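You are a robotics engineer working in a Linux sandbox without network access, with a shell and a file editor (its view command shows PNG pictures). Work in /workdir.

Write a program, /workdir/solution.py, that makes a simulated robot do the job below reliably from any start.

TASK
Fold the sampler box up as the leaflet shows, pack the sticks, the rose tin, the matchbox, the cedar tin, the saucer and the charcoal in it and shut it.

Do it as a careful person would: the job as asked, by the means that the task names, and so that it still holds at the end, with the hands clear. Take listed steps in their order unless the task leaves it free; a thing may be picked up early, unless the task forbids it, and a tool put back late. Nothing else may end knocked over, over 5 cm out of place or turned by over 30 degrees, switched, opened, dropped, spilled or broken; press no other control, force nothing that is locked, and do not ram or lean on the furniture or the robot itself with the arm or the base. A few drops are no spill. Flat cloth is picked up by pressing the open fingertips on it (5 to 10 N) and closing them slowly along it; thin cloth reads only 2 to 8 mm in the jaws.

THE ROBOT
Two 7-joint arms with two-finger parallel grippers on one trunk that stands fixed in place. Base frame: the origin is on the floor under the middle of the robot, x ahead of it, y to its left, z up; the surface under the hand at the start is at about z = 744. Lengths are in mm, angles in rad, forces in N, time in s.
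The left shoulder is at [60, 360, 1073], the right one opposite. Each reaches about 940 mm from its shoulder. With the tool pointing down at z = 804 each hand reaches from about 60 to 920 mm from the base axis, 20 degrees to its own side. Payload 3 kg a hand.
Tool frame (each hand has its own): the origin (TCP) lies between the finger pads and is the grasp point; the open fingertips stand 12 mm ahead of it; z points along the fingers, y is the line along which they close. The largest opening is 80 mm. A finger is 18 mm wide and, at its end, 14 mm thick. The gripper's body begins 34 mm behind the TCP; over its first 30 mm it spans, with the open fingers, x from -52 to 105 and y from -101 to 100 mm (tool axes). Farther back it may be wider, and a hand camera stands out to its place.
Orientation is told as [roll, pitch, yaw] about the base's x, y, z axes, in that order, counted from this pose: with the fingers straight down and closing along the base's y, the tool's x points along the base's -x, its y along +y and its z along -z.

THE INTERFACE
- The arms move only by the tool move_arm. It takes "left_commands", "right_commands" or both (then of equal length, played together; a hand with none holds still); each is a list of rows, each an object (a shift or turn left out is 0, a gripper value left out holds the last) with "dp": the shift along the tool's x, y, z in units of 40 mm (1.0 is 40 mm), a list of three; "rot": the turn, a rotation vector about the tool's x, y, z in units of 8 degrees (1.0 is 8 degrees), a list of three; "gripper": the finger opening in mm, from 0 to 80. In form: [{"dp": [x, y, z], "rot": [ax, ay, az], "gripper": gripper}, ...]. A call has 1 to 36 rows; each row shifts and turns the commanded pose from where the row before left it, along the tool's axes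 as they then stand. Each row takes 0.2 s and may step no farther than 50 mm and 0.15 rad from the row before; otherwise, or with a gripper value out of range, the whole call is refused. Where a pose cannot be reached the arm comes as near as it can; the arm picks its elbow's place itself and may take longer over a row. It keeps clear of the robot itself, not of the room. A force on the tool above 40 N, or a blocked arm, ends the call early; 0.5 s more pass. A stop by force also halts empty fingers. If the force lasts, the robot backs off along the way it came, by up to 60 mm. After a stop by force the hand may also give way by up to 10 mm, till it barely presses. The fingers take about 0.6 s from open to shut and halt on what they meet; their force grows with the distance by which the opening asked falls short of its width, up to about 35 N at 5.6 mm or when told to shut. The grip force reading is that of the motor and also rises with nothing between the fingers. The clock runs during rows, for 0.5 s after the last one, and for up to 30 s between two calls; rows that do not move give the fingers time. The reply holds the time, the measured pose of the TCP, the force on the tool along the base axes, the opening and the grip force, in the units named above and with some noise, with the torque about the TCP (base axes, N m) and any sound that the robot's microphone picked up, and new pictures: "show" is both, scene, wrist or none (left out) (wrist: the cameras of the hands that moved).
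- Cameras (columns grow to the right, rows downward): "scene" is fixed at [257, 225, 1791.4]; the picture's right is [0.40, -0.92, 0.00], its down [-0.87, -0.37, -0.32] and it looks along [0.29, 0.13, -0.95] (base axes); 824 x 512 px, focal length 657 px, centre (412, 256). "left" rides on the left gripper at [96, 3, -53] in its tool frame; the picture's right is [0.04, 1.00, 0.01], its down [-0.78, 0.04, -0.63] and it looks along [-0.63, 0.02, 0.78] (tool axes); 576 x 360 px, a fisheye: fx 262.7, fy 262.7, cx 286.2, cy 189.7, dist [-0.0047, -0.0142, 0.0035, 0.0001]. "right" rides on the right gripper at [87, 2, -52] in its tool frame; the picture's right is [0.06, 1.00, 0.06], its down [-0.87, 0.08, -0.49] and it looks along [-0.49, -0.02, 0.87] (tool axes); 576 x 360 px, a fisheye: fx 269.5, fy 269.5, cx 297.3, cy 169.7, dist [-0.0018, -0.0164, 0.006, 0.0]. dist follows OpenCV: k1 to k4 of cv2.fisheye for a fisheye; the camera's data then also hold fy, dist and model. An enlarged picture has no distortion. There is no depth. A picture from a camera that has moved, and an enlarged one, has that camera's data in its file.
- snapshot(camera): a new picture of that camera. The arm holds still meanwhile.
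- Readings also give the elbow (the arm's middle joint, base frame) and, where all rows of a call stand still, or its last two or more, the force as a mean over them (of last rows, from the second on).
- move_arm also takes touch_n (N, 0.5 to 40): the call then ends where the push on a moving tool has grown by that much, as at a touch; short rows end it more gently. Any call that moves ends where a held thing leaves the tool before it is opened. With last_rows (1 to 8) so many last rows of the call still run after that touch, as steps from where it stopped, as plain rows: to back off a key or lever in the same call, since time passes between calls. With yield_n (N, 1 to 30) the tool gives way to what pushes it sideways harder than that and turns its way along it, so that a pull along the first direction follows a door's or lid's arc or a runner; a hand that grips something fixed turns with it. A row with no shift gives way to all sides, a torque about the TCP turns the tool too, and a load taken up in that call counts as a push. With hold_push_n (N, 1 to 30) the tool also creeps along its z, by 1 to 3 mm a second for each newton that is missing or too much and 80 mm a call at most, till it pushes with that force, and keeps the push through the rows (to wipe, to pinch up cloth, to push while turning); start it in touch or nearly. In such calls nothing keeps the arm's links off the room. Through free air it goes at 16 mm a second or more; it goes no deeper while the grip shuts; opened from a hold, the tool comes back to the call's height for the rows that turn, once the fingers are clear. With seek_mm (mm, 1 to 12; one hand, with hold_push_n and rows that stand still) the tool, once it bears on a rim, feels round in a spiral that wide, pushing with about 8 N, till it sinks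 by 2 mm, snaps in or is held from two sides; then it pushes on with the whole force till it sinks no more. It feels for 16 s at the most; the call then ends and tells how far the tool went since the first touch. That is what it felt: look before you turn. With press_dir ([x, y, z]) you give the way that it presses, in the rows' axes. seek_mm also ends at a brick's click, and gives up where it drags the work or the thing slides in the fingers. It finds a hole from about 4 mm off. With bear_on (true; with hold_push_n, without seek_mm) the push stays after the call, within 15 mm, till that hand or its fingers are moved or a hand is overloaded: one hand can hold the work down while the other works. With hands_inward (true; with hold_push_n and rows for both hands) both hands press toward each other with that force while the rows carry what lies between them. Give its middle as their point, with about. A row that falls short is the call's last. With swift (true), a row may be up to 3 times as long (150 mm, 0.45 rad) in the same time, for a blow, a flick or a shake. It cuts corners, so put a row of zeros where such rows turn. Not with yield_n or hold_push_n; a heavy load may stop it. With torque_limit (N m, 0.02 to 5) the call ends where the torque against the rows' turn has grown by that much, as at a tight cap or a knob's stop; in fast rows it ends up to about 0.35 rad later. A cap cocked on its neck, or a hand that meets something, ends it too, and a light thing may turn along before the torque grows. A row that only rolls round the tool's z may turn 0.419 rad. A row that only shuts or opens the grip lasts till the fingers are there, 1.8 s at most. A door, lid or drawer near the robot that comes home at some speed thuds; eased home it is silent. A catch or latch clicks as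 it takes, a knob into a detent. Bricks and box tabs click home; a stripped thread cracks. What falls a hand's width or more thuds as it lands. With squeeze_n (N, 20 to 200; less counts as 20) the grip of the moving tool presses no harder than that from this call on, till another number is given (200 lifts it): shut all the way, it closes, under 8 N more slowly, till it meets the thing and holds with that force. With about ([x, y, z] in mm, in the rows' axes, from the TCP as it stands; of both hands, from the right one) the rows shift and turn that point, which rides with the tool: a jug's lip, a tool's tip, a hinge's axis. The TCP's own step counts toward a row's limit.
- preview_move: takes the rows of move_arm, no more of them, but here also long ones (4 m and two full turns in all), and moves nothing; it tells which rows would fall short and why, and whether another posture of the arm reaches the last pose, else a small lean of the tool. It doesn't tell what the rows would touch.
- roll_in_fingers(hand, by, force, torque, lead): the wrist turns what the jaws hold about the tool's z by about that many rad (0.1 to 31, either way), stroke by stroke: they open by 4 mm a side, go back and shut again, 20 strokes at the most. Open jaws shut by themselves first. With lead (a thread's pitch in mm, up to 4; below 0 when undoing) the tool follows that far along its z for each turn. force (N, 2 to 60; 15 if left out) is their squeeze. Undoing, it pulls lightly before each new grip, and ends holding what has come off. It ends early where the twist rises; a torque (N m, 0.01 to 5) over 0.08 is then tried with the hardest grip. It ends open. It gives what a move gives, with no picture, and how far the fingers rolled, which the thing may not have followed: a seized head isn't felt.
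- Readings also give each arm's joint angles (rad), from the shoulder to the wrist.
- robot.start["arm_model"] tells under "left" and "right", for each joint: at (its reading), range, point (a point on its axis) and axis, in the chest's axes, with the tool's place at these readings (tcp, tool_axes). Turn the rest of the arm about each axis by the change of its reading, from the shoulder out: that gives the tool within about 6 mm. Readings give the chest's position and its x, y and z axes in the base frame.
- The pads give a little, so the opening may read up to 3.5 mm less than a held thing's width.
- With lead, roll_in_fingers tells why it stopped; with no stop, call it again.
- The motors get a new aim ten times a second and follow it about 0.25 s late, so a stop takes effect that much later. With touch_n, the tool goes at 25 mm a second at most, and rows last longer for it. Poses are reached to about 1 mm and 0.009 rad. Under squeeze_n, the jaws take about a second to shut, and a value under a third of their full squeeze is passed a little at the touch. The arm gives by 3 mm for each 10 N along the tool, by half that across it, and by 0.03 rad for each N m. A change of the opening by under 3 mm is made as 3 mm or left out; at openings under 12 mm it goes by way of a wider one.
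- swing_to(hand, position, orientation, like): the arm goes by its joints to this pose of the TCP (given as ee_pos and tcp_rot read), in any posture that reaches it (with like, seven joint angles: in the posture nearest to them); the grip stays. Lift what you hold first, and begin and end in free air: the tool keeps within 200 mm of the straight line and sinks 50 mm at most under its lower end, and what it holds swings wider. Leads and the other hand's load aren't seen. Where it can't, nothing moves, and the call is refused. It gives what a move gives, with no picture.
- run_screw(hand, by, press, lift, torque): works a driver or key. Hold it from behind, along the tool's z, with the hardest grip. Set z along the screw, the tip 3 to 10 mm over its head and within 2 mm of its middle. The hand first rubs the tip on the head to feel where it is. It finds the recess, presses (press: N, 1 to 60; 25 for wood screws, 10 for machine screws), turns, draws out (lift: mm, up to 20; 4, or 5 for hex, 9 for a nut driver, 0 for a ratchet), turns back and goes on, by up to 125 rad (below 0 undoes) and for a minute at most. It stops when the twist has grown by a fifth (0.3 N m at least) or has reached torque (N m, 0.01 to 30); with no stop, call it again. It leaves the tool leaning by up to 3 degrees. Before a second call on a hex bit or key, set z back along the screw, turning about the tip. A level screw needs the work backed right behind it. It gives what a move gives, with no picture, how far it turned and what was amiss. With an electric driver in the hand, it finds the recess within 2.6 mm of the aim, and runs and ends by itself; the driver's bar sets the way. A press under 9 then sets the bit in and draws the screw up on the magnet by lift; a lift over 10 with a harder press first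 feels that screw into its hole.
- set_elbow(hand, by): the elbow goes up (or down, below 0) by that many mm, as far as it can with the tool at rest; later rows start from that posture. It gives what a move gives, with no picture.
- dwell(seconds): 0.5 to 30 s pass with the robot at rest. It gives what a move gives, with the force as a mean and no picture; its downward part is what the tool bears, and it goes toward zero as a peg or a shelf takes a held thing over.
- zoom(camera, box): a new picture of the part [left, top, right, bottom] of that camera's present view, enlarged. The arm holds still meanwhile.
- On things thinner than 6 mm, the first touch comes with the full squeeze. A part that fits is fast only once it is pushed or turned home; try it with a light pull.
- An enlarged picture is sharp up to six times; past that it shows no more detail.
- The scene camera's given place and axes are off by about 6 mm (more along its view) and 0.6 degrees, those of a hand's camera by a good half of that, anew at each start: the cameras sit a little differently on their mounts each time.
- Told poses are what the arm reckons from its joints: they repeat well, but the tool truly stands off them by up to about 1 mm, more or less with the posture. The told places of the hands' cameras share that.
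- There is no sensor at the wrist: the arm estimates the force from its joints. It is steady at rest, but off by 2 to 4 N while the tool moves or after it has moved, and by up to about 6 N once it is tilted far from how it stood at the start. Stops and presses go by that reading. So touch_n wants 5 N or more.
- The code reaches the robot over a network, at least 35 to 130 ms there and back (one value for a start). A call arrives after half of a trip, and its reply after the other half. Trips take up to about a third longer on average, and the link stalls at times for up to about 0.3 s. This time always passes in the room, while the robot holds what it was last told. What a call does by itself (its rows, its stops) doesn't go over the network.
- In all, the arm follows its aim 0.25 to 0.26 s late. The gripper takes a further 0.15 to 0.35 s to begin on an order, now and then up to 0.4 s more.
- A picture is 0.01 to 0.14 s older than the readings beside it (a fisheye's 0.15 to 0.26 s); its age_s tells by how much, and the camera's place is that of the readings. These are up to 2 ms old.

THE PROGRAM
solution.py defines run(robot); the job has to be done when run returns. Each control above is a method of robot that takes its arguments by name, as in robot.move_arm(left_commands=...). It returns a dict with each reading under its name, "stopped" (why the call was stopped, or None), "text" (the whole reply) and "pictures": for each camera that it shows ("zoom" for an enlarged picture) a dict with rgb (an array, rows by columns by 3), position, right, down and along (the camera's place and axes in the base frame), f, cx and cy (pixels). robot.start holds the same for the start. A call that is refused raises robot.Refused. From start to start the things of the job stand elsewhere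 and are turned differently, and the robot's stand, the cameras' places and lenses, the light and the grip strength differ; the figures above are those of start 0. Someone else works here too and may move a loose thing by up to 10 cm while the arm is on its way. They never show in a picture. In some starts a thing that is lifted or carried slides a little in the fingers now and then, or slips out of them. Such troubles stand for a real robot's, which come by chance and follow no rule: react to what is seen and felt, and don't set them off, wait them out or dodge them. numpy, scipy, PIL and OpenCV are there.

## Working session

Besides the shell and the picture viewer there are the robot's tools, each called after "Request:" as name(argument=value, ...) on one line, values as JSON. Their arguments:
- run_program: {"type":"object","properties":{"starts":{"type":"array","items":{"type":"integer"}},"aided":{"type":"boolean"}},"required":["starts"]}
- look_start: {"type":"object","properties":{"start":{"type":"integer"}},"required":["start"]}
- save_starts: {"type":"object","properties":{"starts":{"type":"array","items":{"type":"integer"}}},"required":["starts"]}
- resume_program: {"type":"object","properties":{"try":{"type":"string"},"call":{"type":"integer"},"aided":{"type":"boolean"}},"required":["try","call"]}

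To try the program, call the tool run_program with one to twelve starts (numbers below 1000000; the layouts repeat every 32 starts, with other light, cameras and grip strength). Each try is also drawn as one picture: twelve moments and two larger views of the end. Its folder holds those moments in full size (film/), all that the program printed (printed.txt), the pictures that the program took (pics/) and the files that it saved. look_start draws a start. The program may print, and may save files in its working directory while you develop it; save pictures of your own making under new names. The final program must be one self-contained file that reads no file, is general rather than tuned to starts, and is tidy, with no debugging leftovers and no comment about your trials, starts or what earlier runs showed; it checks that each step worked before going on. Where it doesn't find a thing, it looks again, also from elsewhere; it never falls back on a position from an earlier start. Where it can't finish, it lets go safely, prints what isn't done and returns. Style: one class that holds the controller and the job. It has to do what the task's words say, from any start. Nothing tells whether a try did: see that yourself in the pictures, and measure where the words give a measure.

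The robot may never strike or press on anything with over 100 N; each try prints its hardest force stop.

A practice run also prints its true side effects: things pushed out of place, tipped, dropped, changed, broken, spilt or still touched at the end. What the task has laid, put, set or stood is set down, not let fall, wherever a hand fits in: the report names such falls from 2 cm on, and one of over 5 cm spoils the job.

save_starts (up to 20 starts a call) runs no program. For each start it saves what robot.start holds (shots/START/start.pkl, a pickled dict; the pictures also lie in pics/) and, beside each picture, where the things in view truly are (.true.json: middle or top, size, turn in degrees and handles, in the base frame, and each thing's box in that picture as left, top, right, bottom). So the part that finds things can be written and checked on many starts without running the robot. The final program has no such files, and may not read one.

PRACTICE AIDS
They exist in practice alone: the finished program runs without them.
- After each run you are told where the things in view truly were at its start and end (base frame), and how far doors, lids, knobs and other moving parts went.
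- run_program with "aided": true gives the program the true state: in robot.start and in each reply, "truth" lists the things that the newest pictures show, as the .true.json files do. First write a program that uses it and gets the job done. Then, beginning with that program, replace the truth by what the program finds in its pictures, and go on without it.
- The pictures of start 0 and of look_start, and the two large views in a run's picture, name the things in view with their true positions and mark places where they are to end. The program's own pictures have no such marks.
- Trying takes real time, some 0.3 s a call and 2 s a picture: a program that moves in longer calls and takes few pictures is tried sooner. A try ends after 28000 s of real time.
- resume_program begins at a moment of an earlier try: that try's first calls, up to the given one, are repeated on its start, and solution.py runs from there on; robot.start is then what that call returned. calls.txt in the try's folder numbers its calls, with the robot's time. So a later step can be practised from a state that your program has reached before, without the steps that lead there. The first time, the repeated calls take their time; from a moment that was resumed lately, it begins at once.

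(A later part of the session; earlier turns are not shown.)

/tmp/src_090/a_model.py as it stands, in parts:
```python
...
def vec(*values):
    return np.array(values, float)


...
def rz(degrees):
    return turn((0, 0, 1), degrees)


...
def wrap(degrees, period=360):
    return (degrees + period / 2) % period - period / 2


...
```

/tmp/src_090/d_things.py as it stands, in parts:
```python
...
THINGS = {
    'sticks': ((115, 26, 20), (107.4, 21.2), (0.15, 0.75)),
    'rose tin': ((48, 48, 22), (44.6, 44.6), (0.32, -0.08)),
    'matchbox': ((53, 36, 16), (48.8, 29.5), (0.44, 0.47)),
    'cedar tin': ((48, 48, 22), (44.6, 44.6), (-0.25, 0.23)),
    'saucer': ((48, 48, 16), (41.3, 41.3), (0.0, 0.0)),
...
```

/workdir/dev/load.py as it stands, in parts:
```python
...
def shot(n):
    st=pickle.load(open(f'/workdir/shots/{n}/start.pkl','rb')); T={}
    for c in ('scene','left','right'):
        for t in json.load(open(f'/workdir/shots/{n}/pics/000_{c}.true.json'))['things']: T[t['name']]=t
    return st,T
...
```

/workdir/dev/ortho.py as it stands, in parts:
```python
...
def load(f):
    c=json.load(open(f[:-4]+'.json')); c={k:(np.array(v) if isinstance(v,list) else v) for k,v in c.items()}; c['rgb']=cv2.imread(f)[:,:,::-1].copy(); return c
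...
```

View /workdir/runs/090_start21/film.png

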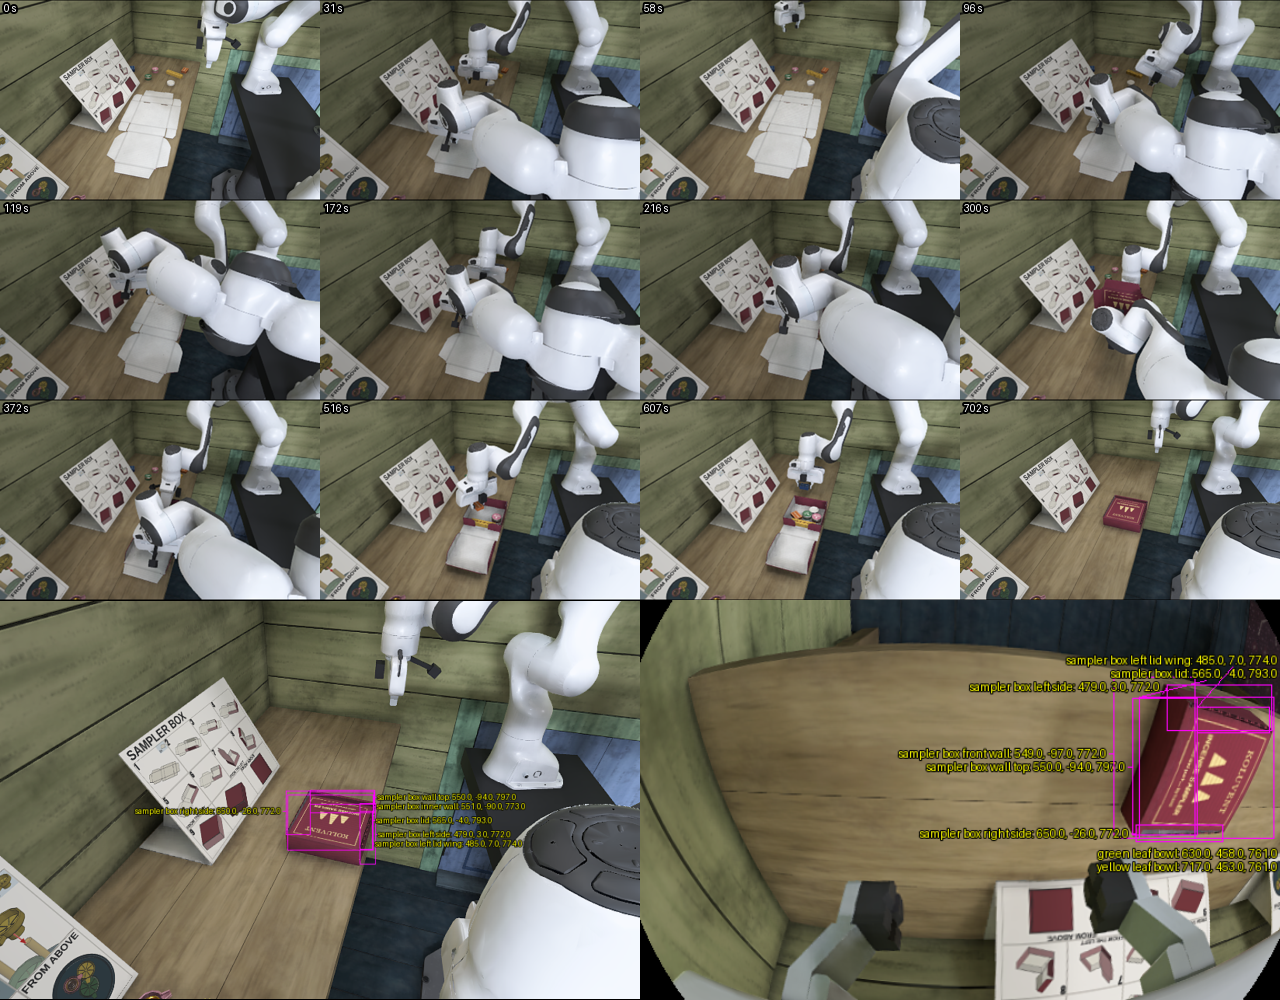

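```bash
cd /workdir; dev/py <<'E'
import pickle,glob,numpy as np
last={}
fs=sorted(glob.glob('/workdir/runs/090_start21/*[0-9].pkl'),key=lambda f:f[-7:])
for f in fs:
    d=pickle.load(open(f,'rb'))
    for k,t in d.get('truth',{}).items():
        if 'burner' in k or 'leaf ' in k:
            c=np.round(t.get('centre',t.get('top',[0,0,0]))).tolist()
            cur=(c,t.get('tilt'))
            if last.get(k)!=cur: print(f[-11:],k,cur,t.get('size')); last[k]=cur
E
grep '^==' runs/090_start21/log.txt
```

```text
spot039.pkl yellow leaf bowl ([717.0, 453.0, 761.0], 0) [61.0, 49.0, 29.0]
spot039.pkl green leaf bowl ([625.0, 468.0, 761.0], 0) [67.0, 55.0, 29.0]
== find_blank MARK 0 0s
== clear_space MARK 27 38s
== raise_near_side MARK 46 73s
== raise_far_side MARK 72 115s
== fold_front_ears MARK 94 168s
== roll_front_wall MARK 116 226s
== lock_front_wall MARK 140 297s
== fold_back_ears MARK 163 343s
== raise_back_wall MARK 191 417s
== lay_lid_flat MARK 210 470s
== fold_far_wing MARK 221 505s
== fold_near_wing MARK 242 555s
== fold_flap MARK 263 601s
== set_box_ready MARK 281 635s
== pack_sticks MARK 292 648s
== pack_rose_tin MARK 325 689s
== pack_matchbox MARK 347 715s
== pack_cedar_tin MARK 369 742s
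== pack_saucer MARK 391 768s
== pack_charcoal MARK 413 794s
== shut_lid MARK 455 844s
== END MARK 490 901s
```

```bash
cd /workdir; dev/py <<'E'
import pickle,glob,numpy as np
last={}
fs=sorted(glob.glob('/workdir/runs/090_start21/*[0-9].pkl'),key=lambda f:f[-7:])
for f in fs:
    d=pickle.load(open(f,'rb'))
    for k,t in d.get('truth',{}).items():
        if not k.startswith('sampler') and k not in ('sticks','rose tin','matchbox','cedar tin','saucer','charcoal'):
            c=np.round(t.get('centre',t.get('top',[0,0,0]))).tolist()
            cur=(c,t.get('tilt'),t.get('yaw'))
            if last.get(k)!=cur: print(f[-11:],k,cur,t.get('size')); last[k]=cur
E
cat dev/load.py; ls runs/090_start21 | tr '\n' ' '; ls runs/090_start21/pics | wc -l
```

```text
spot039.pkl brown smoke-fall cone ([661.0, 730.0, 766.0], 0, 81.0) [23.0, 23.0, 41.0]
spot039.pkl box leaflet ([881.0, -90.0, 879.0], 0, -99.0) [420.0, 193.0, 265.0]
spot039.pkl yellow leaf bowl ([717.0, 453.0, 761.0], 0, -84.0) [61.0, 49.0, 29.0]
spot039.pkl green leaf bowl ([625.0, 468.0, 761.0], 0, -119.0) [67.0, 55.0, 29.0]
import glob, pickle, json, time, sys, os
_s=''.join(open(_f).read() for _f in sorted(glob.glob('/workdir/src/*.py'))); open('/tmp/all.py','w').write(_s); exec(compile(_s,'/tmp/all.py','exec'))
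np.set_printoptions(suppress=True, precision=1, linewidth=200)
def shot(n):
    st=pickle.load(open(f'/workdir/shots/{n}/start.pkl','rb')); T={}
    for c in ('scene','left','right'):
        for t in json.load(open(f'/workdir/shots/{n}/pics/000_{c}.true.json'))['things']: T[t['name']]=t
    return st,T
def loadpic(f):
    c=json.load(open(f[:-4]+'.json')); c={k:(np.array(v) if isinstance(v,list) else v) for k,v in c.items()}; c['rgb']=cv2.imread(f)[:,:,::-1].copy(); return c
def truebox(T):
    b=T['sampler box']; return flat_box(b['centre'][0],b['centre'][1],(b['centre'][2]-1.5+b['foot_top_z'][0]+b['foot_top_z'][1]-3)/3,b['yaw'])
def tile(ims,cols,out='/workdir/out/a.png',W=None):
    if W: ims=[cv2.resize(i,(W,int(i.shape[0]*W/i.shape[1])),interpolation=cv2.INTER_AREA) for i in ims]
    H=max(i.shape[0] for i in ims); Wd=max(i.shape[1] for i in ims); o=[]
    for i in ims:
        c=np.zeros((H,Wd,3),np.uint8); c[:i.shape[0],:i.shape[1]]=i; o.append(c)
    while len(o)%cols: o.append(o[0]*0)
    cv2.imwrite(out,np.vstack([np.hstack(o[i:i+cols]) for i in range(0,len(o),cols)])[:,:,::-1])
def mkview(c,name,box,blockers=()):
    white=palette_of(c,box,list(blockers),[vec(0,.03),vec(.12,.28)])
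    return dict(c,name=name,materials=materials(c['rgb'],white),brightness=c['rgb'][...,1:].astype(np.float32).mean(2),blockers=list(blockers))
def draw(view,box,err,k=2):
    cam=corrected(view,err); im=cv2.resize(view['rgb'],None,fx=k,fy=k,interpolation=cv2.INTER_CUBIC)
    ids,px,nr,kind=expected_edges(cam,box,view['blockers']); off=seek_edges(view,px,nr,kind,np.full(len(px),3.))
    for p,o,q in zip(px,off,kind): cv2.circle(im,tuple(np.int32(((p+.5)*k-.5)*16).tolist()),24,((0,255,0) if not q else (0,255,255)) if abs(o)<2 else (0,0,255),-1,shift=4)
    return im
at307.pkl at329.pkl at351.pkl at373.pkl at395.pkl at418.pkl at437.pkl calls.txt film film.png fit026.jpg fit045.jpg fit055.jpg fit065.jpg fit068.jpg fit075.jpg fit086.jpg fit089.jpg fit097.jpg fit105.jpg fit108.jpg fit115.jpg fit119.jpg fit129.jpg fit136.jpg fit153.jpg fit162.jpg fit173.jpg fit179.jpg fit184.jpg fit190.jpg fit196.jpg fit205.jpg fit209.jpg fit216.jpg fit220.jpg fit226.jpg fit241.jpg fit247.jpg fit262.jpg fit268.jpg fit280.jpg fit286.jpg fit291.jpg fit323.jpg fit345.jpg fit367.jpg fit389.jpg fit411.jpg fit453.jpg fit462.jpg fit471.jpg fit477.jpg fit485.jpg held313.pkl held315.pkl held335.pkl held337.pkl held357.pkl held359.pkl held379.pkl held381.pkl held401.pkl held403.pkl held424.pkl held426.pkl held443.pkl held445.pkl log.txt look026.pkl look045.pkl look055.pkl look065.pkl look068.pkl look075.pkl look086.pkl look089.pkl look097.pkl look105.pkl look108.pkl look115.pkl look119.pkl look129.pkl look136.pkl look153.pkl look162.pkl look173.pkl look179.pkl look184.pkl look190.pkl look196.pkl look205.pkl look209.pkl look216.pkl look220.pkl look226.pkl look241.pkl look247.pkl look262.pkl look268.pkl look280.pkl look286.pkl look291.pkl look323.pkl look345.pkl look367.pkl look389.pkl look411.pkl look453.pkl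 look462.pkl look471.pkl look477.pkl look485.pkl packed324.pkl packed346.pkl packed368.pkl packed390.pkl packed412.pkl packed454.pkl pics printed.txt solution.py spot039.pkl spot304.pkl states.pkl 260
```

```bash
cd /workdir; ls runs/090_start21/pics | head -12; dev/py <<'E'
from load import *
for n in range(32):
    st,T=shot(n)
    L=T.get('box leaflet'); b=T['sampler box']
    if not L: print(n,'no leaflet'); continue
    yaw=L['yaw']+90
    R=rz(yaw); o=[]
    c=lambda t:(vec(*t['centre'])-vec(*L['centre']))@R+(412,0,0)
    for k,t in T.items():
        if not k.startswith('sampler') and k not in THINGS and k!='box leaflet':
            p=c(t); 
            if p[1]<800: o.append('%s(%.0f,%.0f h%.0f)'%(''.join(w[0] for w in k.split()),p[0],p[1],t['size'][2]))
    print(n,'box(%.0f,%.0f) sk%.0f'%(*c(b)[:2],wrap(b['yaw']-yaw,180)),*o)
E
```

```text
000_left.json
000_left.png
000_right.json
000_right.png
000_scene.json
000_scene.png
001_left.json
001_left.png
002_right.json
002_right.png
003_scene.json
003_scene.png
0 no leaflet
1 no leaflet
2 no leaflet
3 box(128,32) sk6
4 no leaflet
5 no leaflet
6 box(126,56) sk10
7 box(123,-10) sk0
8 no leaflet
9 no leaflet
10 box(106,6) sk-3
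11 no leaflet
12 no leaflet
13 box(157,1) sk2
14 no leaflet
15 box(107,-46) sk8
16 box(125,-52) sk8
17 box(138,46) sk-2
18 no leaflet
19 no leaflet
20 no leaflet
21 no leaflet
22 no leaflet
23 box(132,41) sk-10
24 box(142,-8) sk25
25 no leaflet
26 no leaflet
27 box(137,18) sk1
28 no leaflet
29 box(150,94) sk10
30 box(108,22) sk1
31 box(128,-8) sk-1
```

```bash
cd /workdir; dev/py <<'E'
from load import *
import pickle
for D in sorted(glob.glob('/workdir/runs/08[29]_*')+glob.glob('/workdir/runs/090_*')):
    S=pickle.load(open(D+'/states.pkl','rb')); ks=sorted(S)
    if len(ks)<2: continue
    j=pickle.loads(S[ks[1]])['job']; e=j['edge']; on=lambda p:(vec(*p)-e[0])@rz(e[1])-(0,j['leaflet']+210,0)
    T={}
    for f in sorted(glob.glob(D+'/spot*.pkl'))[:1]+sorted(glob.glob(D+'/look0[2-4]*.pkl')):
        for k,t in pickle.load(open(f,'rb'))['truth'].items(): T.setdefault(k,t)
    o=[]
    for k,t in T.items():
        if not k.startswith('sampler') and k not in THINGS and k!='box leaflet':
            p=on(t['centre'])
            if p[1]<750: o.append((p[1],'%s(%.0f,%.0f h%.0f)'%(''.join(w[0] for w in k.split()),p[0],p[1],t['size'][2])))
    b=j['box']
    print(D[-11:],'box(%.0f,%.0f) sk%.0f st%.0f'%(*on((b['x'],b['y'],b['z']))[:2],b['yaw']-e[1],j['station']-j['leaflet']-210),*[x for _,x in sorted(o)])
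E
```

```text
/082_start0 box(138,-0) sk-8 st-50
082_start10 box(112,12) sk-4 st12 glb(77,513 h29) ylb(171,513 h29) plb(257,514 h29) bpd(207,684 h28)
082_start11 box(162,-48) sk-6 st-48 ylb(171,505 h30) glb(76,506 h30) plb(256,506 h30) bpd(206,676 h29)
082_start12 box(138,42) sk-12 st42 glb(78,513 h30) ylb(139,533 h30)
082_start15 box(112,-48) sk9 st-48 glb(76,504 h30) ylb(170,504 h30) plb(255,505 h30) bpd(206,674 h29)
/082_start2 box(146,44) sk14 st-6 ylb(171,513 h30) glb(77,514 h30) plb(255,514 h30)
082_start22 box(134,-18) sk12 st-68
/082_start4 box(152,-24) sk14 st-24 ylb(170,513 h30) glb(75,513 h30) plb(255,514 h30)
/082_start5 box(152,-36) sk-1 st-36 ylb(174,513 h30) plb(259,514 h30) glb(80,514 h30) bpd(210,683 h29)
/082_start6 box(136,60) sk10 st60 plb(255,475 h30) ylb(169,475 h30) glb(76,475 h30) bpd(205,644 h29) bsc(70,740 h42)
/082_start7 box(134,-8) sk0 st-58 glb(48,495 h30) ylb(186,514 h30) plb(266,547 h30)
/082_start9 box(160,-26) sk16 st-26 ylb(169,512 h29) glb(76,513 h29) plb(255,513 h29) bpd(205,682 h28)
/089_start0 box(138,0) sk-8 st-50
089_start11 box(162,-48) sk-6 st-48 ylb(171,505 h30) glb(76,506 h30) plb(256,506 h30) bpd(206,676 h29)
089_start15 box(112,-48) sk9 st-48 glb(76,504 h30) ylb(170,504 h30) plb(255,504 h30) bpd(206,674 h29)
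089_start16 box(130,-50) sk8 st-50 ylb(172,513 h29) plb(257,514 h29) glb(79,514 h29) bl(419,682 h265) bpd(209,684 h28)
089_start17 box(140,60) sk-4 st10 ylb(170,519 h30) glb(77,519 h30) plb(256,520 h30) bpd(206,689 h29)
089_start18 box(126,-2) sk-4 st-2 ylb(172,510 h30) plb(258,510 h30) glb(79,511 h30) bl(419,679 h265) bpd(209,680 h29)
089_start22 box(134,-18) sk12 st-68
/089_start4 box(152,-24) sk14 st-24 ylb(170,513 h30) glb(75,513 h30) plb(255,514 h30)
/089_start5 box(152,-36) sk-1 st-36 ylb(174,513 h30) plb(259,514 h30) glb(80,514 h30) bpd(211,683 h29)
/089_start9 box(160,-26) sk16 st-26 ylb(169,512 h29) glb(76,512 h29) plb(254,513 h29) bpd(204,682 h28)
090_start19 box(152,-4) sk-10 st-4 ylb(170,503 h30) glb(77,503 h30) plb(255,504 h30) bpd(205,674 h29)
090_start20 box(164,-34) sk10 st-34 glb(77,513 h29) ylb(171,513 h29) plb(256,514 h29) bpd(206,683 h28)
090_start21 box(164,34) sk5 st34 ylb(171,513 h29) glb(78,513 h29)
090_start23 box(138,44) sk-10 st-6 plb(257,513 h30) ylb(171,513 h30) glb(78,513 h30)
090_start24 box(148,-6) sk25 st-6 glb(47,486 h30) ylb(139,496 h30) plb(224,528 h30) bpd(209,683 h29)
090_start25 box(138,34) sk-6 st34 plb(237,459 h30) glb(78,513 h30) ylb(161,558 h30) bl(418,682 h265) bpd(207,682 h29)
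090_start26 box(148,-2) sk0 st-2 plb(269,455 h29) glb(47,474 h29) ylb(126,519 h29) bpd(207,682 h28) bl(417,682 h265)
090_start27 box(142,24) sk0 st24 ylb(171,512 h29) glb(77,513 h29) plb(256,514 h29)
090_start28 box(146,8) sk18 st8 ylb(171,498 h30) plb(256,499 h30) glb(78,500 h30) bl(418,668 h265) bpd(207,669 h29)
090_start29 box(158,118) sk8 st107 ylb(170,531 h30) glb(77,531 h30) plb(255,532 h30) bpd(206,700 h29)
090_start30 box(118,14) sk2 st14 ylb(173,491 h29) plb(258,491 h29) glb(80,491 h29) bpd(209,661 h28)
090_start31 box(132,6) sk-3 st6 ylb(171,524 h30) plb(257,524 h30) glb(78,525 h30) bpd(208,694 h29)
```

```bash
cd /workdir; ls runs/090_start21/pics | grep png | tr '\n' ' '
```

```text
000_left.png 000_right.png 000_scene.png 001_left.png 002_right.png 003_scene.png 008_left.png 009_right.png 014_left.png 015_right.png 020_left.png 021_right.png 026_left.png 027_right.png 040_right.png 044_right.png 048_right.png 054_left.png 055_right.png 067_left.png 068_right.png 080_left.png 081_right.png 084_left.png 085_right.png 092_left.png 093_right.png 098_left.png 099_right.png 105_left.png 106_right.png 108_left.png 109_right.png 118_left.png 119_right.png 127_left.png 128_right.png 130_left.png 131_right.png 138_left.png 139_right.png 143_left.png 144_right.png 154_left.png 155_right.png 162_left.png 163_right.png 181_left.png 182_right.png 191_left.png 192_right.png 203_left.png 204_right.png 211_left.png 215_left.png 216_right.png 223_left.png 229_left.png 230_right.png 239_left.png 240_right.png 243_left.png 244_right.png 251_left.png 252_right.png 256_left.png 261_left.png 262_right.png 279_left.png 284_left.png 285_right.png 301_left.png 306_left.png 307_right.png 320_left.png 325_left.png 326_right.png 331_left.png 332_right.png 339_right.png 342_right.png 346_right.png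 349_right.png 353_right.png 355_right.png 357_right.png 366_right.png 367_right.png 372_right.png 376_right.png 378_right.png 380_right.png 389_right.png 390_right.png 395_right.png 399_right.png 401_right.png 404_right.png 412_right.png 413_right.png 418_right.png 422_right.png 424_right.png 427_right.png 435_right.png 436_right.png 441_right.png 445_right.png 447_right.png 450_right.png 458_right.png 459_right.png 465_right.png 469_right.png 471_right.png 473_right.png 485_right.png 489_right.png 491_right.png 493_right.png 502_right.png 503_right.png 510_left.png 511_right.png 519_left.png 520_right.png 526_left.png 527_right.png 534_left.png 535_right.png 
```

```bash
cd /workdir; cat src/g_pack.py
```

```text
    # ----- Finding the things -----------------------------------------------------------------

    def others(self, name):
        return [thing for thing in (*self.things.values(), *self.contents()) if thing['name'] != name]

    def may_stand(self, name, points):
        depth, along, _ = np.moveaxis(self.on_table(points), -1, 0)
        return np.all([depth > -15, depth < TABLE_DEPTH - 10, along > self.leaflet - TABLE_END, along < self.station + 350,
                       (depth < LEAFLET_FOOT - 10) | (along < self.leaflet - 10),
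                       *[gap_to(other, points) > 5 for other in self.others(name)]], 0)

    def thing_camera(self, hand):
        camera, = self.cameras([self.view(hand)])
        return colour_maps(camera, self.box['z'], self.hands_now() + box_solids(self.box) + self.walls())

    def look_down(self, point, yaw):
        self.travel('right', self.within_reach('right', self.in_open((point, rz(self.edge[1] + yaw) @ DOWN))))
        self.grip('right', 80, hold=1)
        return self.thing_camera('right')

    def spot_things(self, names):
        """Looks over the table, from one place after another, till it is sure of these things."""
        middle = (self.leaflet - TABLE_END + self.station - 150) / 2
        scores = dict.fromkeys(names, LIKELY)
        self.park('left')
        for depth, along, yaw in ((260, 0, 0), (130, 30, 90), (300, 0, 150), (130, 200, 90)):
            camera = self.look_down(self.table_point(depth, middle + along, 290), yaw)
            for name in [name for name in names if scores[name] < SURE]:
                score, thing = find_thing(camera, name, self.table_point(260, middle + 100), 400, partial(self.may_stand, name))
                if score > scores[name]:
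                    scores[name], self.things[name] = score, thing
            if min(scores.values()) >= SURE:
                break
        if min(scores.values()) <= LIKELY:
            raise Setback('not seen: ' + ', '.join(name for name in names if name not in self.things))

    def find_astray(self, name):
        """Looks from three sides at where a thing left the hand; it may lie in the box, on others or aslant."""
        dropped = self.astray[name]
        self.park('left')
        cameras = [self.look_down(dropped['foot'] + vec(0, 0, 170), yaw) for yaw in (0, 80, 160)]
        del self.astray[name]
        for packed in self.contents():
            score, thing = refit_thing(cameras, packed)
            if score > SURE and gap_to(packed, dropped['foot']) < 70:
                self.check_place(packed, thing)
        guesses = [find_thing(camera, name, dropped['foot'], 130, partial(self.may_stand, name))[1] for camera in cameras]
        flat = best_of(*[fit_thing(cameras, guess, shift=(9, 9, 2)) for guess in (*guesses, dropped) if guess])
        loose = best_of(*[fit_thing(cameras, guess, (20, 20, 10), (35, 35, 40), 1000) for guess in (flat[1], dropped)])
        score, thing = best_of(flat, (loose[0] - 0.02, loose[1]))
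        if score > LIKELY:
            thing['foot'][2] = max(thing['foot'][2], self.box['z'] + CARD * self.is_in_box(thing))
            self.things[name] = thing

    def is_in_box(self, thing):
        return abs(self.to_box(thing['foot'])[:2]).max() < 85

    def check_place(self, place, thing):
        """Counts the thing as packed if it lies flat in its place in the box, and else as still to be packed."""
        name = thing['name']
        self.things.pop(name, None)
        self.packed.pop(name, None)
        if math.dist(thing['foot'], place['foot']) < 7 and not thing.get('aslant'):
            self.packed[name] = dict(thing, foot=self.to_box(thing['foot']), yaw=thing['yaw'] - self.box['yaw'])
        else:
            self.things[name] = thing

    def locate_things(self):
        for name in list(self.astray):
            self.find_astray(name)
        missing = [name for name in THINGS if name not in self.things and name not in self.packed]
        if missing:
            self.spot_things(missing)

    def look_at(self, hand, seen):
        """Measures a thing anew, from the hand above it."""
        name, camera = seen['name'], self.thing_camera(hand)
        score, thing = best_of(refit_thing([camera], seen), find_thing(camera, name, seen['foot'], 130, partial(self.may_stand, name)))
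        if score < LIKELY:
            self.lose(name, seen['foot'])
            raise Setback(f'the {name} is gone from its place')
        thing['yaw'] = seen['yaw'] + (0 if is_round(thing) else wrap(thing['yaw'] - seen['yaw'], 180))
        self.things[name] = thing
        return thing

    def lose(self, name, point):
        self.things.pop(name, None)
        self.astray[name] = dict(name=name, size=THINGS[name][0], foot=vec(*point[:2], self.box['z']), yaw=self.box['yaw'])

    # ----- Packing ----------------------------------------------------------------------------

    def obstacles(self, name):
        return self.walls(3) + box_solids(self.box) + [thing_solid(thing) for thing in self.others(name)]

    def grasp(self, thing, twist, lean):
        """The pose that holds the thing; `twist` is the hand's yaw against the thing's."""
        height = max(4.5 + TIP * cos(lean) + 7 * abs(sin(lean)), thing['size'][2] / 2 + 3)
        return thing['foot'] + vec(0, 0, height), rz(thing['yaw'] + twist) @ ry(lean) @ DOWN, None

    def room_for(self, pose, opening, obstacles):
        """The hand's least gap to anything, where a gap at its body counts for half."""
        body = pose[0] + BODY_POINTS @ pose[1].T
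        return min(least_gap(finger_points(pose, opening), obstacles), least_gap(body, obstacles) / 2,
                   (body[:, 2].min() - self.box['z']) / 2 - 2)

    def grasps(self, thing, upright):
        """Ways to take the thing, the best first: hand, twist, lean and opening.

        Unless the hand is to be upright and square to the thing, it may lean or take it askew.
        """
        obstacles, found = self.obstacles(thing['name']), []
        square = 'tilt' in thing or upright and not is_round(thing)
        for hand in HANDS:
            natural = bearing(thing['foot'] - self.arms[hand]['point'][0]) - 70 * self.arms[hand]['side']
            for twist in range(0, 360, 180 if square else 10):
                along, across, _ = rim_of(dict(thing, yaw=-twist)).T
                width = 2 * across[abs(along) < 10].max()
                merit = ((thing['size'][1] - width) / 2 - 12 * (twist % 90 > 0 and not is_round(thing))
                         - abs(wrap(thing['yaw'] + twist - natural)) / 40 - 14 * (hand == 'left'))
                leans = [0] if upright else sorted(range(-48, 49, 2), key=abs) * int(width < 72)
                leans = [lean for lean in leans if 8 < spare_reach(self.arms[hand], self.grasp(thing, twist, lean)) < 460]
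                for lean in leans[:3] + leans[3:9:2] + leans[10::7]:
                    pose = self.grasp(thing, twist, lean)
                    strain = abs(lean) / 2 + max(20 - spare_reach(self.arms[hand], pose), 0) / 2
                    for opening in (min(width + 24, 80), width + 8):
                        room = self.room_for(pose, opening, obstacles)
                        if room > 0.5:
                            found.append((merit + 2 * min(room, 6) + (opening - width) / 4 - strain, hand, twist, lean, opening))
        return [way[1:] for way in sorted(found, reverse=True)]

    def free_places(self, thing, limit):
        """Places on the table for the thing, clear of the others and to the right of `limit`, the best first."""
        points = lattice(range(50, 290, 15), np.arange(limit - 15, self.leaflet - TABLE_END + 60, -15), (0,))
        feet = self.edge[0] + points @ rz(self.edge[1]).T
        found = []
        for yaw in (thing['yaw'], thing['yaw'] + wrap(self.edge[1] - thing['yaw'], 180)):
            rim = feet[:, None] + rim_of(dict(thing, yaw=yaw))
            depth, along, _ = np.moveaxis(self.on_table(rim), -1, 0)
            gap = np.min([np.full(len(feet), 40)] + [gap_to(other, rim).min(1) for other in self.others(thing['name'])], 0)
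            score = 8 * gap - np.linalg.norm(feet - thing['foot'], axis=1) / 2 + points[:, 1] - abs(points[:, 0] - 150)
            found += [(score[k], dict(thing, foot=feet[k], yaw=yaw))
                      for k in np.flatnonzero((along.max(1) < limit) & (depth.min(1) > 25) & (gap > 12))]
        return [place for _, place in sorted(found, key=lambda entry: -entry[0])]

    def places_in_box(self, thing):
        point, yaw, aside = PLACES[thing['name']]
        return [dict(thing, foot=self.to_base((*point, CARD)), yaw=self.box['yaw'] + yaw + half,
                     aside=rz(self.box['yaw'])[:, :2] @ aside) for half in (0, 180)]

    def carry_path(self, start, goal, thing, place):
        """Low over the other things, and higher only where a wall of the box is to be crossed."""
        ends = [raised(pose, self.box['z'] + 34 - where['foot'][2]) for pose, where in ((start, thing), (goal, place))]
        corners = [ends[0], *map(self.in_open, ends), ends[1]]
        path = [ends[0]]
        for a, b in zip(corners, corners[1:]):
            count = steps_between(a, b, 24, 7.5) * (not np.allclose(a[0], b[0]) or not np.allclose(a[1], b[1]))
            path += [between(a, b, (k + 1) / count) for k in range(count)]
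        return [raised(pose, 30 * self.is_by_wall(pose, thing)) for pose in path]

    def is_by_wall(self, pose, thing):
        x, y, _ = self.to_box(pose[0])
        return self.box['near side'] > 20 and max(abs(x), -y) < 135 + thing['size'][0] / 2

    def reach_for(self, thing, places, upright):
        """Brings a hand above the thing, such that it can take it to one of the places."""
        def suits(place, hand, goal):
            """Whether the hand gets there and, on the table, can later take the thing up again upright."""
            arm, again = self.arms[hand], [self.grasp(place, twist, 0) for twist in (0, 180)]
            if np.linalg.norm((backed(goal, WRIST_BACK)[0] - arm['point'][0])[:2]) < 300 or spare_reach(arm, goal) < 10:
                return False
            return upright or (spare_reach(arm, again[0]) > 25 and self.room_for(goal, opening, obstacles) > 2
                               and any(self.room_for(pose, thing['size'][1] + 8, obstacles) > 4 for pose in again))

        obstacles, tries = self.obstacles(thing['name']), dict.fromkeys(HANDS, 60)
        for hand, twist, lean, opening in self.grasps(thing, upright):
            start = self.grasp(thing, twist, lean)
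            turned = [dict(place, yaw=place['yaw'] - twist * (upright and is_round(thing))) for place in places if tries[hand] > 0]
            options = islice((place for place in turned if suits(place, hand, self.grasp(place, twist, lean))), 2)
            for place in sorted(options, key=lambda place: abs(wrap(place['yaw'] - thing['yaw']))):
                goal = self.grasp(place, twist, lean)
                path = [backed(start, 90), start, *self.carry_path(start, goal, thing, place), goal]
                tries[hand] -= 1
                if min(self.room_for(pose, opening, obstacles) for pose in path[:-1]) > 0.5 and self.reach_ease(hand, path) > 0.15:
                    self.park(OTHER[hand])
                    if self.postures(hand, self.route(path)):
                        self.travel(hand, *path)
                        self.go(hand, backed(start, 90, opening), hold=1)
                        return hand, twist, lean, place
                    tries[hand] -= 10
        return None

    def carry(self, name, places_for, upright):
        """Takes a thing to the best of places_for(thing) and sets it down. Returns the hand, or None if neither can."""
        for _ in range(4):
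            seen = self.things[name]
            plan = self.reach_for(seen, places_for(seen), upright)
            if not plan:
                return None
            hand, twist, lean, place = plan
            thing = self.look_at(hand, seen)
            if max(math.dist(thing['foot'], seen['foot']), math.dist(thing['size'], seen['size']), abs(thing['yaw'] - seen['yaw'])) < 8:
                break
        else:
            raise Setback(f'the {name} is not where it was seen')
        start = self.grasp(thing, twist, lean)
        taken = self.take(hand, thing, start), thing, start[1][:, 1]
        aside = place.pop('aside', 0)
        position, axes, _ = self.grasp(place, twist, lean)
        path = self.carry_path(start, (position + aside, axes), thing, place)
        self.go(hand, path[0], stride=15, hold=1)
        sag = -self.slide_in_hand(hand, taken)[2]
        self.go(hand, *[raised(pose, max(sag, 0)) for pose in path], stride=26, hold=1)
        self.set_down(hand, (position - self.slide_in_hand(hand, taken), axes, None), aside)
        if not place.get('aslant'):
            del self.astray[name]
            self.things[name] = place
        return hand

    def take(self, hand, thing, pose):
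        """Lowers the hand onto a thing and grips it. Returns its camera's picture of that."""
        name = thing['name']
        self.lose(name, thing['foot'])
        self.go(hand, raised(pose, 55 if self.is_by_wall(pose, thing) else thing['size'][2] / 2 + 14), stride=25)
        if self.touch(hand, pose) and self.measured(hand)[0][2] > pose[0][2] + 4:
            raise Setback(f'a finger met something beside the {name}')
        self.close_on(hand, name, thing['size'][1], self.jaws[hand] - 2, squeeze=20)
        camera = self.thing_camera(hand)
        if pose[1][2, 2] < -cos(10) and math.dist(fit_thing([camera], thing)[1]['foot'], thing['foot']) > 8:
            raise Setback(f'the {name} is not held by its middle')
        return camera

    def set_down(self, hand, goal, aside):
        """Lowers what the hand holds beside its place, brings it over just clear of the ground and lets it down."""
        beside = goal[0] + aside, goal[1]
        self.go(hand, raised(beside, 28), stride=15)
        if self.touch(hand, raised(beside, 3), 7) and self.measured(hand)[0][2] > goal[0][2] + 8:
            raise Setback(f'the {self.holds[hand][0]} does not come down in its place')
        self.go(hand, raised(beside, 3), raised(goal, 3), stride=3)
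        self.touch(hand, raised(goal, -8), 6, 1.2)
        self.release(hand, 4)
        self.go(hand, raised(self.aim[hand], 25), stride=10)
        self.go(hand, raised(self.aim[hand], 70), hold=1)

    def slide_in_hand(self, hand, taken):
        """How far the held thing has slid since it was taken."""
        camera, thing, jaw_axis = taken
        if self.opening(hand) < thing['size'][1] - 8:
            raise Setback(f'the {thing["name"]} slipped out of the fingers')
        (along, up, _), _ = slide_of(camera, thing, jaw_axis, self.view(hand)['rgb'])
        return along * np.cross(self.aim[hand][1][:, 1], (0, 0, 1)) + vec(0, 0, up)

    def clear_space(self):
        """Sets aside the things that lie where the blank or a finger has to go."""
        limit = min(self.station - 228, *[self.on_table(self.to_base(corner))[1] - 15
                                          for x, y in ((82, -193), (135, -140)) for corner in ((x, y, 0), (-x, y, 0))])
        for name in THINGS:
            self.locate_things()
            depth, along, _ = self.on_table(self.things[name]['foot'] + rim_of(self.things[name])).T
            if (along > limit)[depth < 270].any() and not self.carry(name, partial(self.free_places, limit=limit - 8), False):
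                raise Setback(f'the {name} is in the way and no hand can move it')
        self.review()

    def pack(self, last):
        """Packs the things up to this one. What can't be taken upright is first set down before the box."""
        names = list(THINGS)[:list(THINGS).index(last) + 1]
        for _ in range(6):
            self.locate_things()
            name = next((name for name in names if name not in self.packed), None)
            if name is None:
                return
            hand = not self.things[name].get('aslant') and self.carry(name, self.places_in_box, True)
            thing = self.things[name]
            if hand:
                self.look(hand)
                score, found = refit_thing([self.thing_camera(hand)], thing)
                if score > LIKELY:
                    self.check_place(thing, found)
                else:
                    self.lose(name, thing['foot'])
            elif not self.carry(name, partial(self.free_places, limit=self.on_table(self.to_base((0, -170, 0)))[1]), False):
                if not self.is_in_box(thing):
                    raise Setback(f'no hand can bring the {name} into the box')
                self.check_place(thing, dict(thing, aslant=False))
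        raise Setback(f'the {name} does not come to lie in its place')

    # ----- Shutting ---------------------------------------------------------------------------

    def under_flap(self, wall, lid, lean, opening, along=176, thick=14):
        """The left hand with its front finger behind the flap."""
        return self.pose(on_lid(wall, lid, along, -15), rx(-lean), (0, -opening / 2 - thick, TIP), opening)

    def behind_lid(self, wall, lid, along, lean, opening=80):
        """The left hand with its rear finger on the lid's outside."""
        return self.pose(on_lid(wall, lid, along, 1.5), rx(-lean), (0, opening / 2, TIP), opening)

    def astride_lid(self, lid, back, along=70):
        """The left hand with one finger on the lid and the other behind the back wall, at Y = back."""
        point = on_lid(90, lid, along, 0)
        return self.pose(point, rx(-math.degrees(math.acos((back - point[1]) / 80))), (0, -40, TIP))

    def on_front_wall(self, z, y=-84):
        """The right hand over the front wall, leaning away from the left one."""
        return self.pose((-25, y, z), rx(49) @ rz(90), (9, 0, TIP), 60)

    def before_flap(self, y, z):
        return self.pose((0, y, z), rx(49) @ rz(90), (-9, 0, TIP), 60)

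    def on_flap(self, lid, flap, out):
        _, y, z = on_lid(90, lid, 163.8, 0)
        return self.before_flap(y + 19 * cos(lid + flap) + out * sin(lid + flap), z + 19 * sin(lid + flap) - out * cos(lid + flap))

    def lid_rising(self):
        return [self.under_flap(wall, lid, lean, opening, thick=thick) for wall, lid, lean, opening, thick in (
            (8, 14, 30, 14, 14), (20, 30, 35, 14, 14), (36, 50, 35, 25, 14), (52, 70, 35, 40, 14), (68, 90, 38, 50, 11),
            (82, 110, 40, 60, 5))]

    def lid_coming_over(self):
        return [self.behind_lid(*stage) for stage in ((89, 125, 122, 42, 64), (90, 140, 122, 42), (90, 140, 60, 41), (90, 140, 5, 40))]

    def shutting_strokes(self):
        return [('left', [self.under_flap(2, 5, 25, 14, 205), *self.lid_rising(), *self.lid_coming_over(), self.astride_lid(185, 92),
                          self.behind_lid(90, 90, 60, 20)]),
                ('right', [self.on_front_wall(90), self.on_front_wall(47), self.before_flap(-130, 90), self.before_flap(-120, 115),
                           self.on_flap(159, 107, 0), self.before_flap(-130, 90)])]

    def shut_lid(self):
        """Brings the lid over with the left hand; the right one holds the box, then tucks the flap in."""
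        astride, holder, tucker = self.astride_lid, self.on_front_wall, self.on_flap
        strokes = dict(self.shutting_strokes())
        self.park('left')
        self.travel('right', *strokes['right'], beside=self.behind_lid(90, 140, 122, 42))
        self.go('right', holder(90), hold=1)
        self.travel('left', *strokes['left'])
        self.grip('left', 14, hold=1)
        self.look(*HANDS)
        wall, lid = self.box['back wall'], self.box['back wall'] + self.box['lid']
        self.go('right', holder(90), holder(56), stride=15)
        self.go('right', holder(47), stride=2, hold=1)
        self.go('left', self.under_flap(wall, lid, 25, 14, 205), stride=20)
        self.go('left', self.under_flap(wall, lid, 25, 14), stride=8)
        self.go('left', *self.lid_rising(), stride=30)
        self.go('left', *self.lid_coming_over(), stride=15)
        self.go('left', astride(141, 93, 72), stride=8, hold=1)
        self.look(*HANDS, expect={'back wall': 88, 'lid': 55})
        self.require('lid', 35)
        self.go('right', holder(54, -86), stride=2)
        self.go('right', holder(60, -105), self.before_flap(-130, 90))
        self.go('left', astride(150, 90, 72), astride(159, 87, 71), stride=8)
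        self.go('right', self.before_flap(-120, 115), tucker(159, 56, 20), hold=1)
        self.look(*HANDS, expect={'back wall': 88, 'lid': 72, 'flap': 56})
        self.go('right', tucker(159, 56, 2), tucker(159, 80, 0), tucker(159, 107, -3), stride=5, hold=1)
        self.move([astride(lid, 87) for lid in (163, 167, 173)],
                  [tucker(163, 107, -3), tucker(167, 107, -3), tucker(167, 95, -3)], stride=2)
        self.go('right', self.before_flap(-110, 70), self.before_flap(-130, 90))
        self.go('left', astride(176, 90), astride(185, 92), stride=2, hold=1)
        self.go('left', astride(172, 96), stride=3)
        self.go('left', self.behind_lid(90, 90, 60, 20), stride=10, hold=1)
        self.look(*HANDS, expect={'back wall': 88, 'lid': 94, 'flap': 85})
        if self.box['back wall'] + self.box['lid'] < 177:
            raise Setback('the lid does not stay shut')
        for hand in HANDS:
            self.park(hand)
```

```bash
cd /workdir; cat dev/t_dry.py; grep -n "BODY_POINTS" -B1 -A6 src/c_arm.py | head -50
```

```text
# kinematic dry run of the job on all layouts
from load import *
import traceback,os
os.makedirs('/tmp/dry',exist_ok=True)
ED=pickle.load(open('/workdir/dev/edges.pkl','rb'))
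class Fake:
    class Refused(Exception): pass
    def __init__(s,st):
        s.start=st; s.A={h:arm_of(st,h) for h in HANDS}; s.q={h:s.A[h]['at'][None].copy() for h in HANDS}; s.w={h:80 for h in HANDS}
        s.cmd={h:tuple(x[0] for x in forward(s.A[h],s.q[h])[:2]) for h in HANDS}; s.worst={}; s.tag=''; s.t=0
    def note(s,k,v):
        if v<s.worst.get((s.tag,k),1e9): s.worst[s.tag,k]=v
    def check(s):
        B={h:balls(s.A[h],s.q[h]) for h in HANDS}; s.note('clear',clearance(B['left'],B['right'])[0]-40)
        for h in HANDS:
            q=s.q[h][0]; s.note('lim'+h[0],(np.minimum(q-s.A[h]['range'][:,0],s.A[h]['range'][:,1]-q).min()-.1)*100)
            _,_,pt,J=forward(s.A[h],s.q[h]); s.note('self'+h[0],clearance(B[h],(pt[:,1:2]+vec(60,-60)[:,None]*J[:,None,3:,1],vec(66,66)))[0]-28); s.note('wall',off_wall(s.A[h],B[h])[0]*30+10); p,R=s.cmd[h]; C=np.array([(x,y,z) for x,y,z in ((30,100,-34),(-30,100,-34),(30,-100,-34),(-30,-100,-34),(-52,0,-36),(112,0,-48),(0,100,-100),(0,-100,-100))])@R.T+p
            X=(C-s.e[0])@rz(s.e[1])[:,0]; Y=(C-s.e[0])@rz(s.e[1])[:,1]; Z=C[:,2]-s.e[0][2]
            s.note('leaf'+h[0],np.where((Y>s.leaf-4)&(Z<270),(316+.65*Z-X)*.84-5,99).min()); s.note('plat'+h[0],np.hypot(np.maximum(C[:,0]-165,0),np.maximum(C[:,2]-740,0)).min()-10)
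    def reply(s,stopped=None):
        r=dict(stopped=stopped,text='')
        for h in HANDS:
            p,R=(x[0] for x in forward(s.A[h],s.q[h])[:2])
            r.update({h+'_ee_pos':p,h+'_tcp_rot':Rotation.from_matrix(R@DOWN).as_euler('xyz'),h+'_wrist_force':(0,0,0),h+'_grip_width':s.w[h],h+'_joint angles':s.q[h][0]})
        return r
    def move_arm(s,**k):
        rows={h:k[h+'_commands'] for h in HANDS if h+'_commands' in k}; s.t+=.6
        for rr in zip(*rows.values()):
            s.t+=.2
            for h,r in zip(rows,rr):
                p,R=s.cmd[h]; s.cmd[h]=(p+R@vec(*r['dp'])*40,R@rotation(np.radians(vec(*r['rot'])*8))); s.w[h]=r['gripper']
                q,m=solve(s.A[h],s.q[h],s.cmd[h],3); s.note('jump'+h[0],(.6-abs(q-s.q[h]).max())*100); s.q[h]=q
            s.check()
        return s.reply()
    def swing_to(s,hand,position,orientation,like):
        s.q[hand]=np.array([like]); s.cmd[hand]=(vec(*position),Rotation.from_euler('xyz',orientation).as_matrix()@DOWN); s.check(); s.t+=2; return s.reply()
    def set_elbow(s,hand,by):
        s.note('elbow',s.worst.get((s.tag,'elbow'),0)-1); A=s.A[hand]; z=lambda q:forward(A,q)[2][0,3,2]; z0=z(s.q[hand])
        for _ in range(60):
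            q=s.q[hand]; n=np.linalg.svd(forward(A,q)[3][0])[2][-1]*.03; q2=max([solve(A,q+k*n,s.cmd[hand],2)[0] for k in (1,-1)],key=z)
            if z(q2)<z(q)+.01 or z(q)>z0+by: break
            s.q[hand]=q2
        return s.reply()
    def dwell(s,seconds): return s.reply()
_gp=good_postures; _cf=comfort; LAST={}
def comfort(arm,joints,other):
    _,_,pt,J=forward(arm,joints); e=pt[:,3]-arm['point'][0]
    LAST['t'].append(np.array([np.minimum(joints-arm['range'][:,0],arm['range'][:,1]-joints).min(1),np.linalg.svd(J,compute_uv=False)[:,-1],clearance(balls(arm,joints),other) if other else 99+0*e[:,0],off_wall(arm,balls(arm,joints))*30+20,e[:,2],LAST['m'][:len(e)]*-1 if len(LAST['m'])==len(e) else 0*e[:,0]])); LAST['q']=joints
    c=_cf(arm,joints,other); LAST['c'].append(c+100*LAST['t'][-1][5]); return c
_so=solve
def solve(*a): r=_so(*a); LAST['m']=r[1]; return r
def good_postures(arm,now,poses,*a):
    LAST.update(t=[],c=[]); r=_gp(arm,now,poses,*a)
    if not r and a and os.environ.get('V'):
        if not LAST['t']: print('   no IK, spare',[round(spare_reach(arm,p)) for p in poses])
        else: c=np.array(LAST['c']); k=c.min(0).argmax(); print('   lim,sv,clear,wall,ez,miss',np.array(LAST['t'])[:,:,k].min(0).round(3).tolist(),'at',c[:,k].argmin(),'of',len(c),LAST['q'][k],[round(spare_reach(arm,p)) for p in poses])
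    return r
fit_thing=lambda c,t,**k:(1,t)
import load; load.fit_thing=fit_thing; load.comfort=comfort; load.solve=solve; load.good_postures=good_postures
class Dry(BoxJob):
    def spot_things(s,names):
        s.park('left'); mid=(s.leaflet-TABLE_END+s.station-150)/2; [s.look_down(s.table_point(d,mid+a,290),y) for d,a,y in ((260, 0, 0), (130, 30, 90), (300, 0, 150), (130, 200, 90))[:int(os.environ.get('NV',1))]]; s.things.update({k:s.kept[k] for k in names})
    def look_at(s,h,seen): s.notes.append(h[0].upper()*(h=='left')+seen['name'][:2]); return seen
    def slide_in_hand(s,*a): return np.zeros(3)
    def thing_camera(s,*a): return None
    def view(s,*a): return None
    def cameras(s,v): return v
    def tilted_point(s,*a,**k): return 135.5,50,25
    def close_on(s,h,name,*a,**k): s.grip(h,0); s.holds[h]=name,0,0
    def touch(s,h,pose,force=8,stride=4): s.go(h,pose,stride=stride); s.clicks+=2*(force>25); return stride<2
    def reach_for(s,thing,places,upright):
        s.eases=[]; r=super().reach_for(thing,places,upright)
        if not r and os.environ.get('V'): g=s.grasps(thing,upright); print('   ',thing['name'],upright,s.on_table(thing['foot']).round()-(0,s.leaflet,0),len(places),len(g),[(a[0][0],*a[1:3]) for a in g[:6]],np.round(s.eases[:12],2).tolist())
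        return r
    eases=[]
    def ease(s,*a): s.eases.append(super().ease(*a)); return s.eases[-1]
    def require(s,*a): pass
    def best_place(s,t):
        b=super().best_place(t); d=s.on_table(vec(b['x'],b['y'],0))[0]; k=b['yaw']-s.edge[1]; n='%.0f'%d+'>'*int(s.on_table(vec(b['x'],b['y'],0))[1]<s.station-5)+('/%.0f'%k if abs(k)>1 else '')
        s.notes.append('.' if n==getattr(s,'ln',0) else n); s.ln=n; return b
    def look(s,*h,expect=None,**k): s.box.update(expect or {}); return 1
def dry(n):
    st,T=shot(n); f=Fake(st); j=Dry(f); j.box=truebox(T); j.edge=f.e=(ED[n][0]+7*rz(ED[n][1])[:,0],ED[n][1]); o=[]; j.notes=[]
    j.things={k:dict(name=k,size=THINGS[k][0],yaw=T[k]['yaw'],foot=vec(*T[k]['centre'][:2],j.box['z'])) for k in THINGS}; j.edge[0][2]=j.box['z']
    j.leaflet=f.leaf=find_leaflet([mkview(st['pictures'][c],c,j.box) for c in HANDS],j.edge); j.arms['right']['wall'],=j.walls()[1]; f.A=j.arms; j.station=j.on_table(j.to_base((0,0,0)))[1]; j.station+=j.toward_middle(50)
    for h,y,sg in (('left',200,-1),('right',-130,1)): j.travel(h,j.within_reach(h,j.pose((0,y,100),rz(sg*90))))
    go=False
    for f.tag,step in list(j.steps().items())[1:]:
        if j.things: j.kept=dict(j.things)
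        if os.environ.get('FROM') and not go:
            if f.tag!=os.environ['FROM']: continue
            go=True; a,b=pickle.load(open('/tmp/dry/%d %s'%(n,f.tag),'rb')); j.__dict__.update(a); f.__dict__.update(b); j.notes=[]; f.worst={}
        pickle.dump(({k:v for k,v in j.__dict__.items() if k!='robot'},{k:v for k,v in f.__dict__.items() if k!='start'}),open('/tmp/dry/%d %s'%(n,f.tag),'wb'))
        if f.tag==os.environ.get('TO'): break
        if f.tag.startswith(os.environ.get('SKIP','#')): continue
        try: step()
        except Setback as e: o.append('FAIL %s %s %s'%(f.tag,e,[x.lineno for x in traceback.extract_tb(e.__traceback__)[1:3]])); break
    return '%d %.0fs '%(n,f.t)+' '.join([','.join(j.notes).replace(',.','.')]+o+['%s:%s%.0f'%(a[-9:],b,v) for (a,b),v in f.worst.items() if v<0])
if __name__=='__main__':
    from multiprocessing import Pool
    for l in Pool(2).imap(dry,[int(a) for a in sys.argv[1:]] or range(32)): print(l,flush=True)
138-
139:BODY_POINTS = np.vstack([lattice((-30, 0, 30), range(-100, 101, 10), (-34, -65, -100)),
140-                         lattice((-52,), (-40, 0, 40), (-35, -100)),
141-                         lattice((60, 85, 110), (-35, 0, 35), (-45, -100)),
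142-                         lattice((-70, 0, 70), (-70, 0, 70), (-170, -260))])
143-
144-
145-def hand_solids(pose, opening):
```

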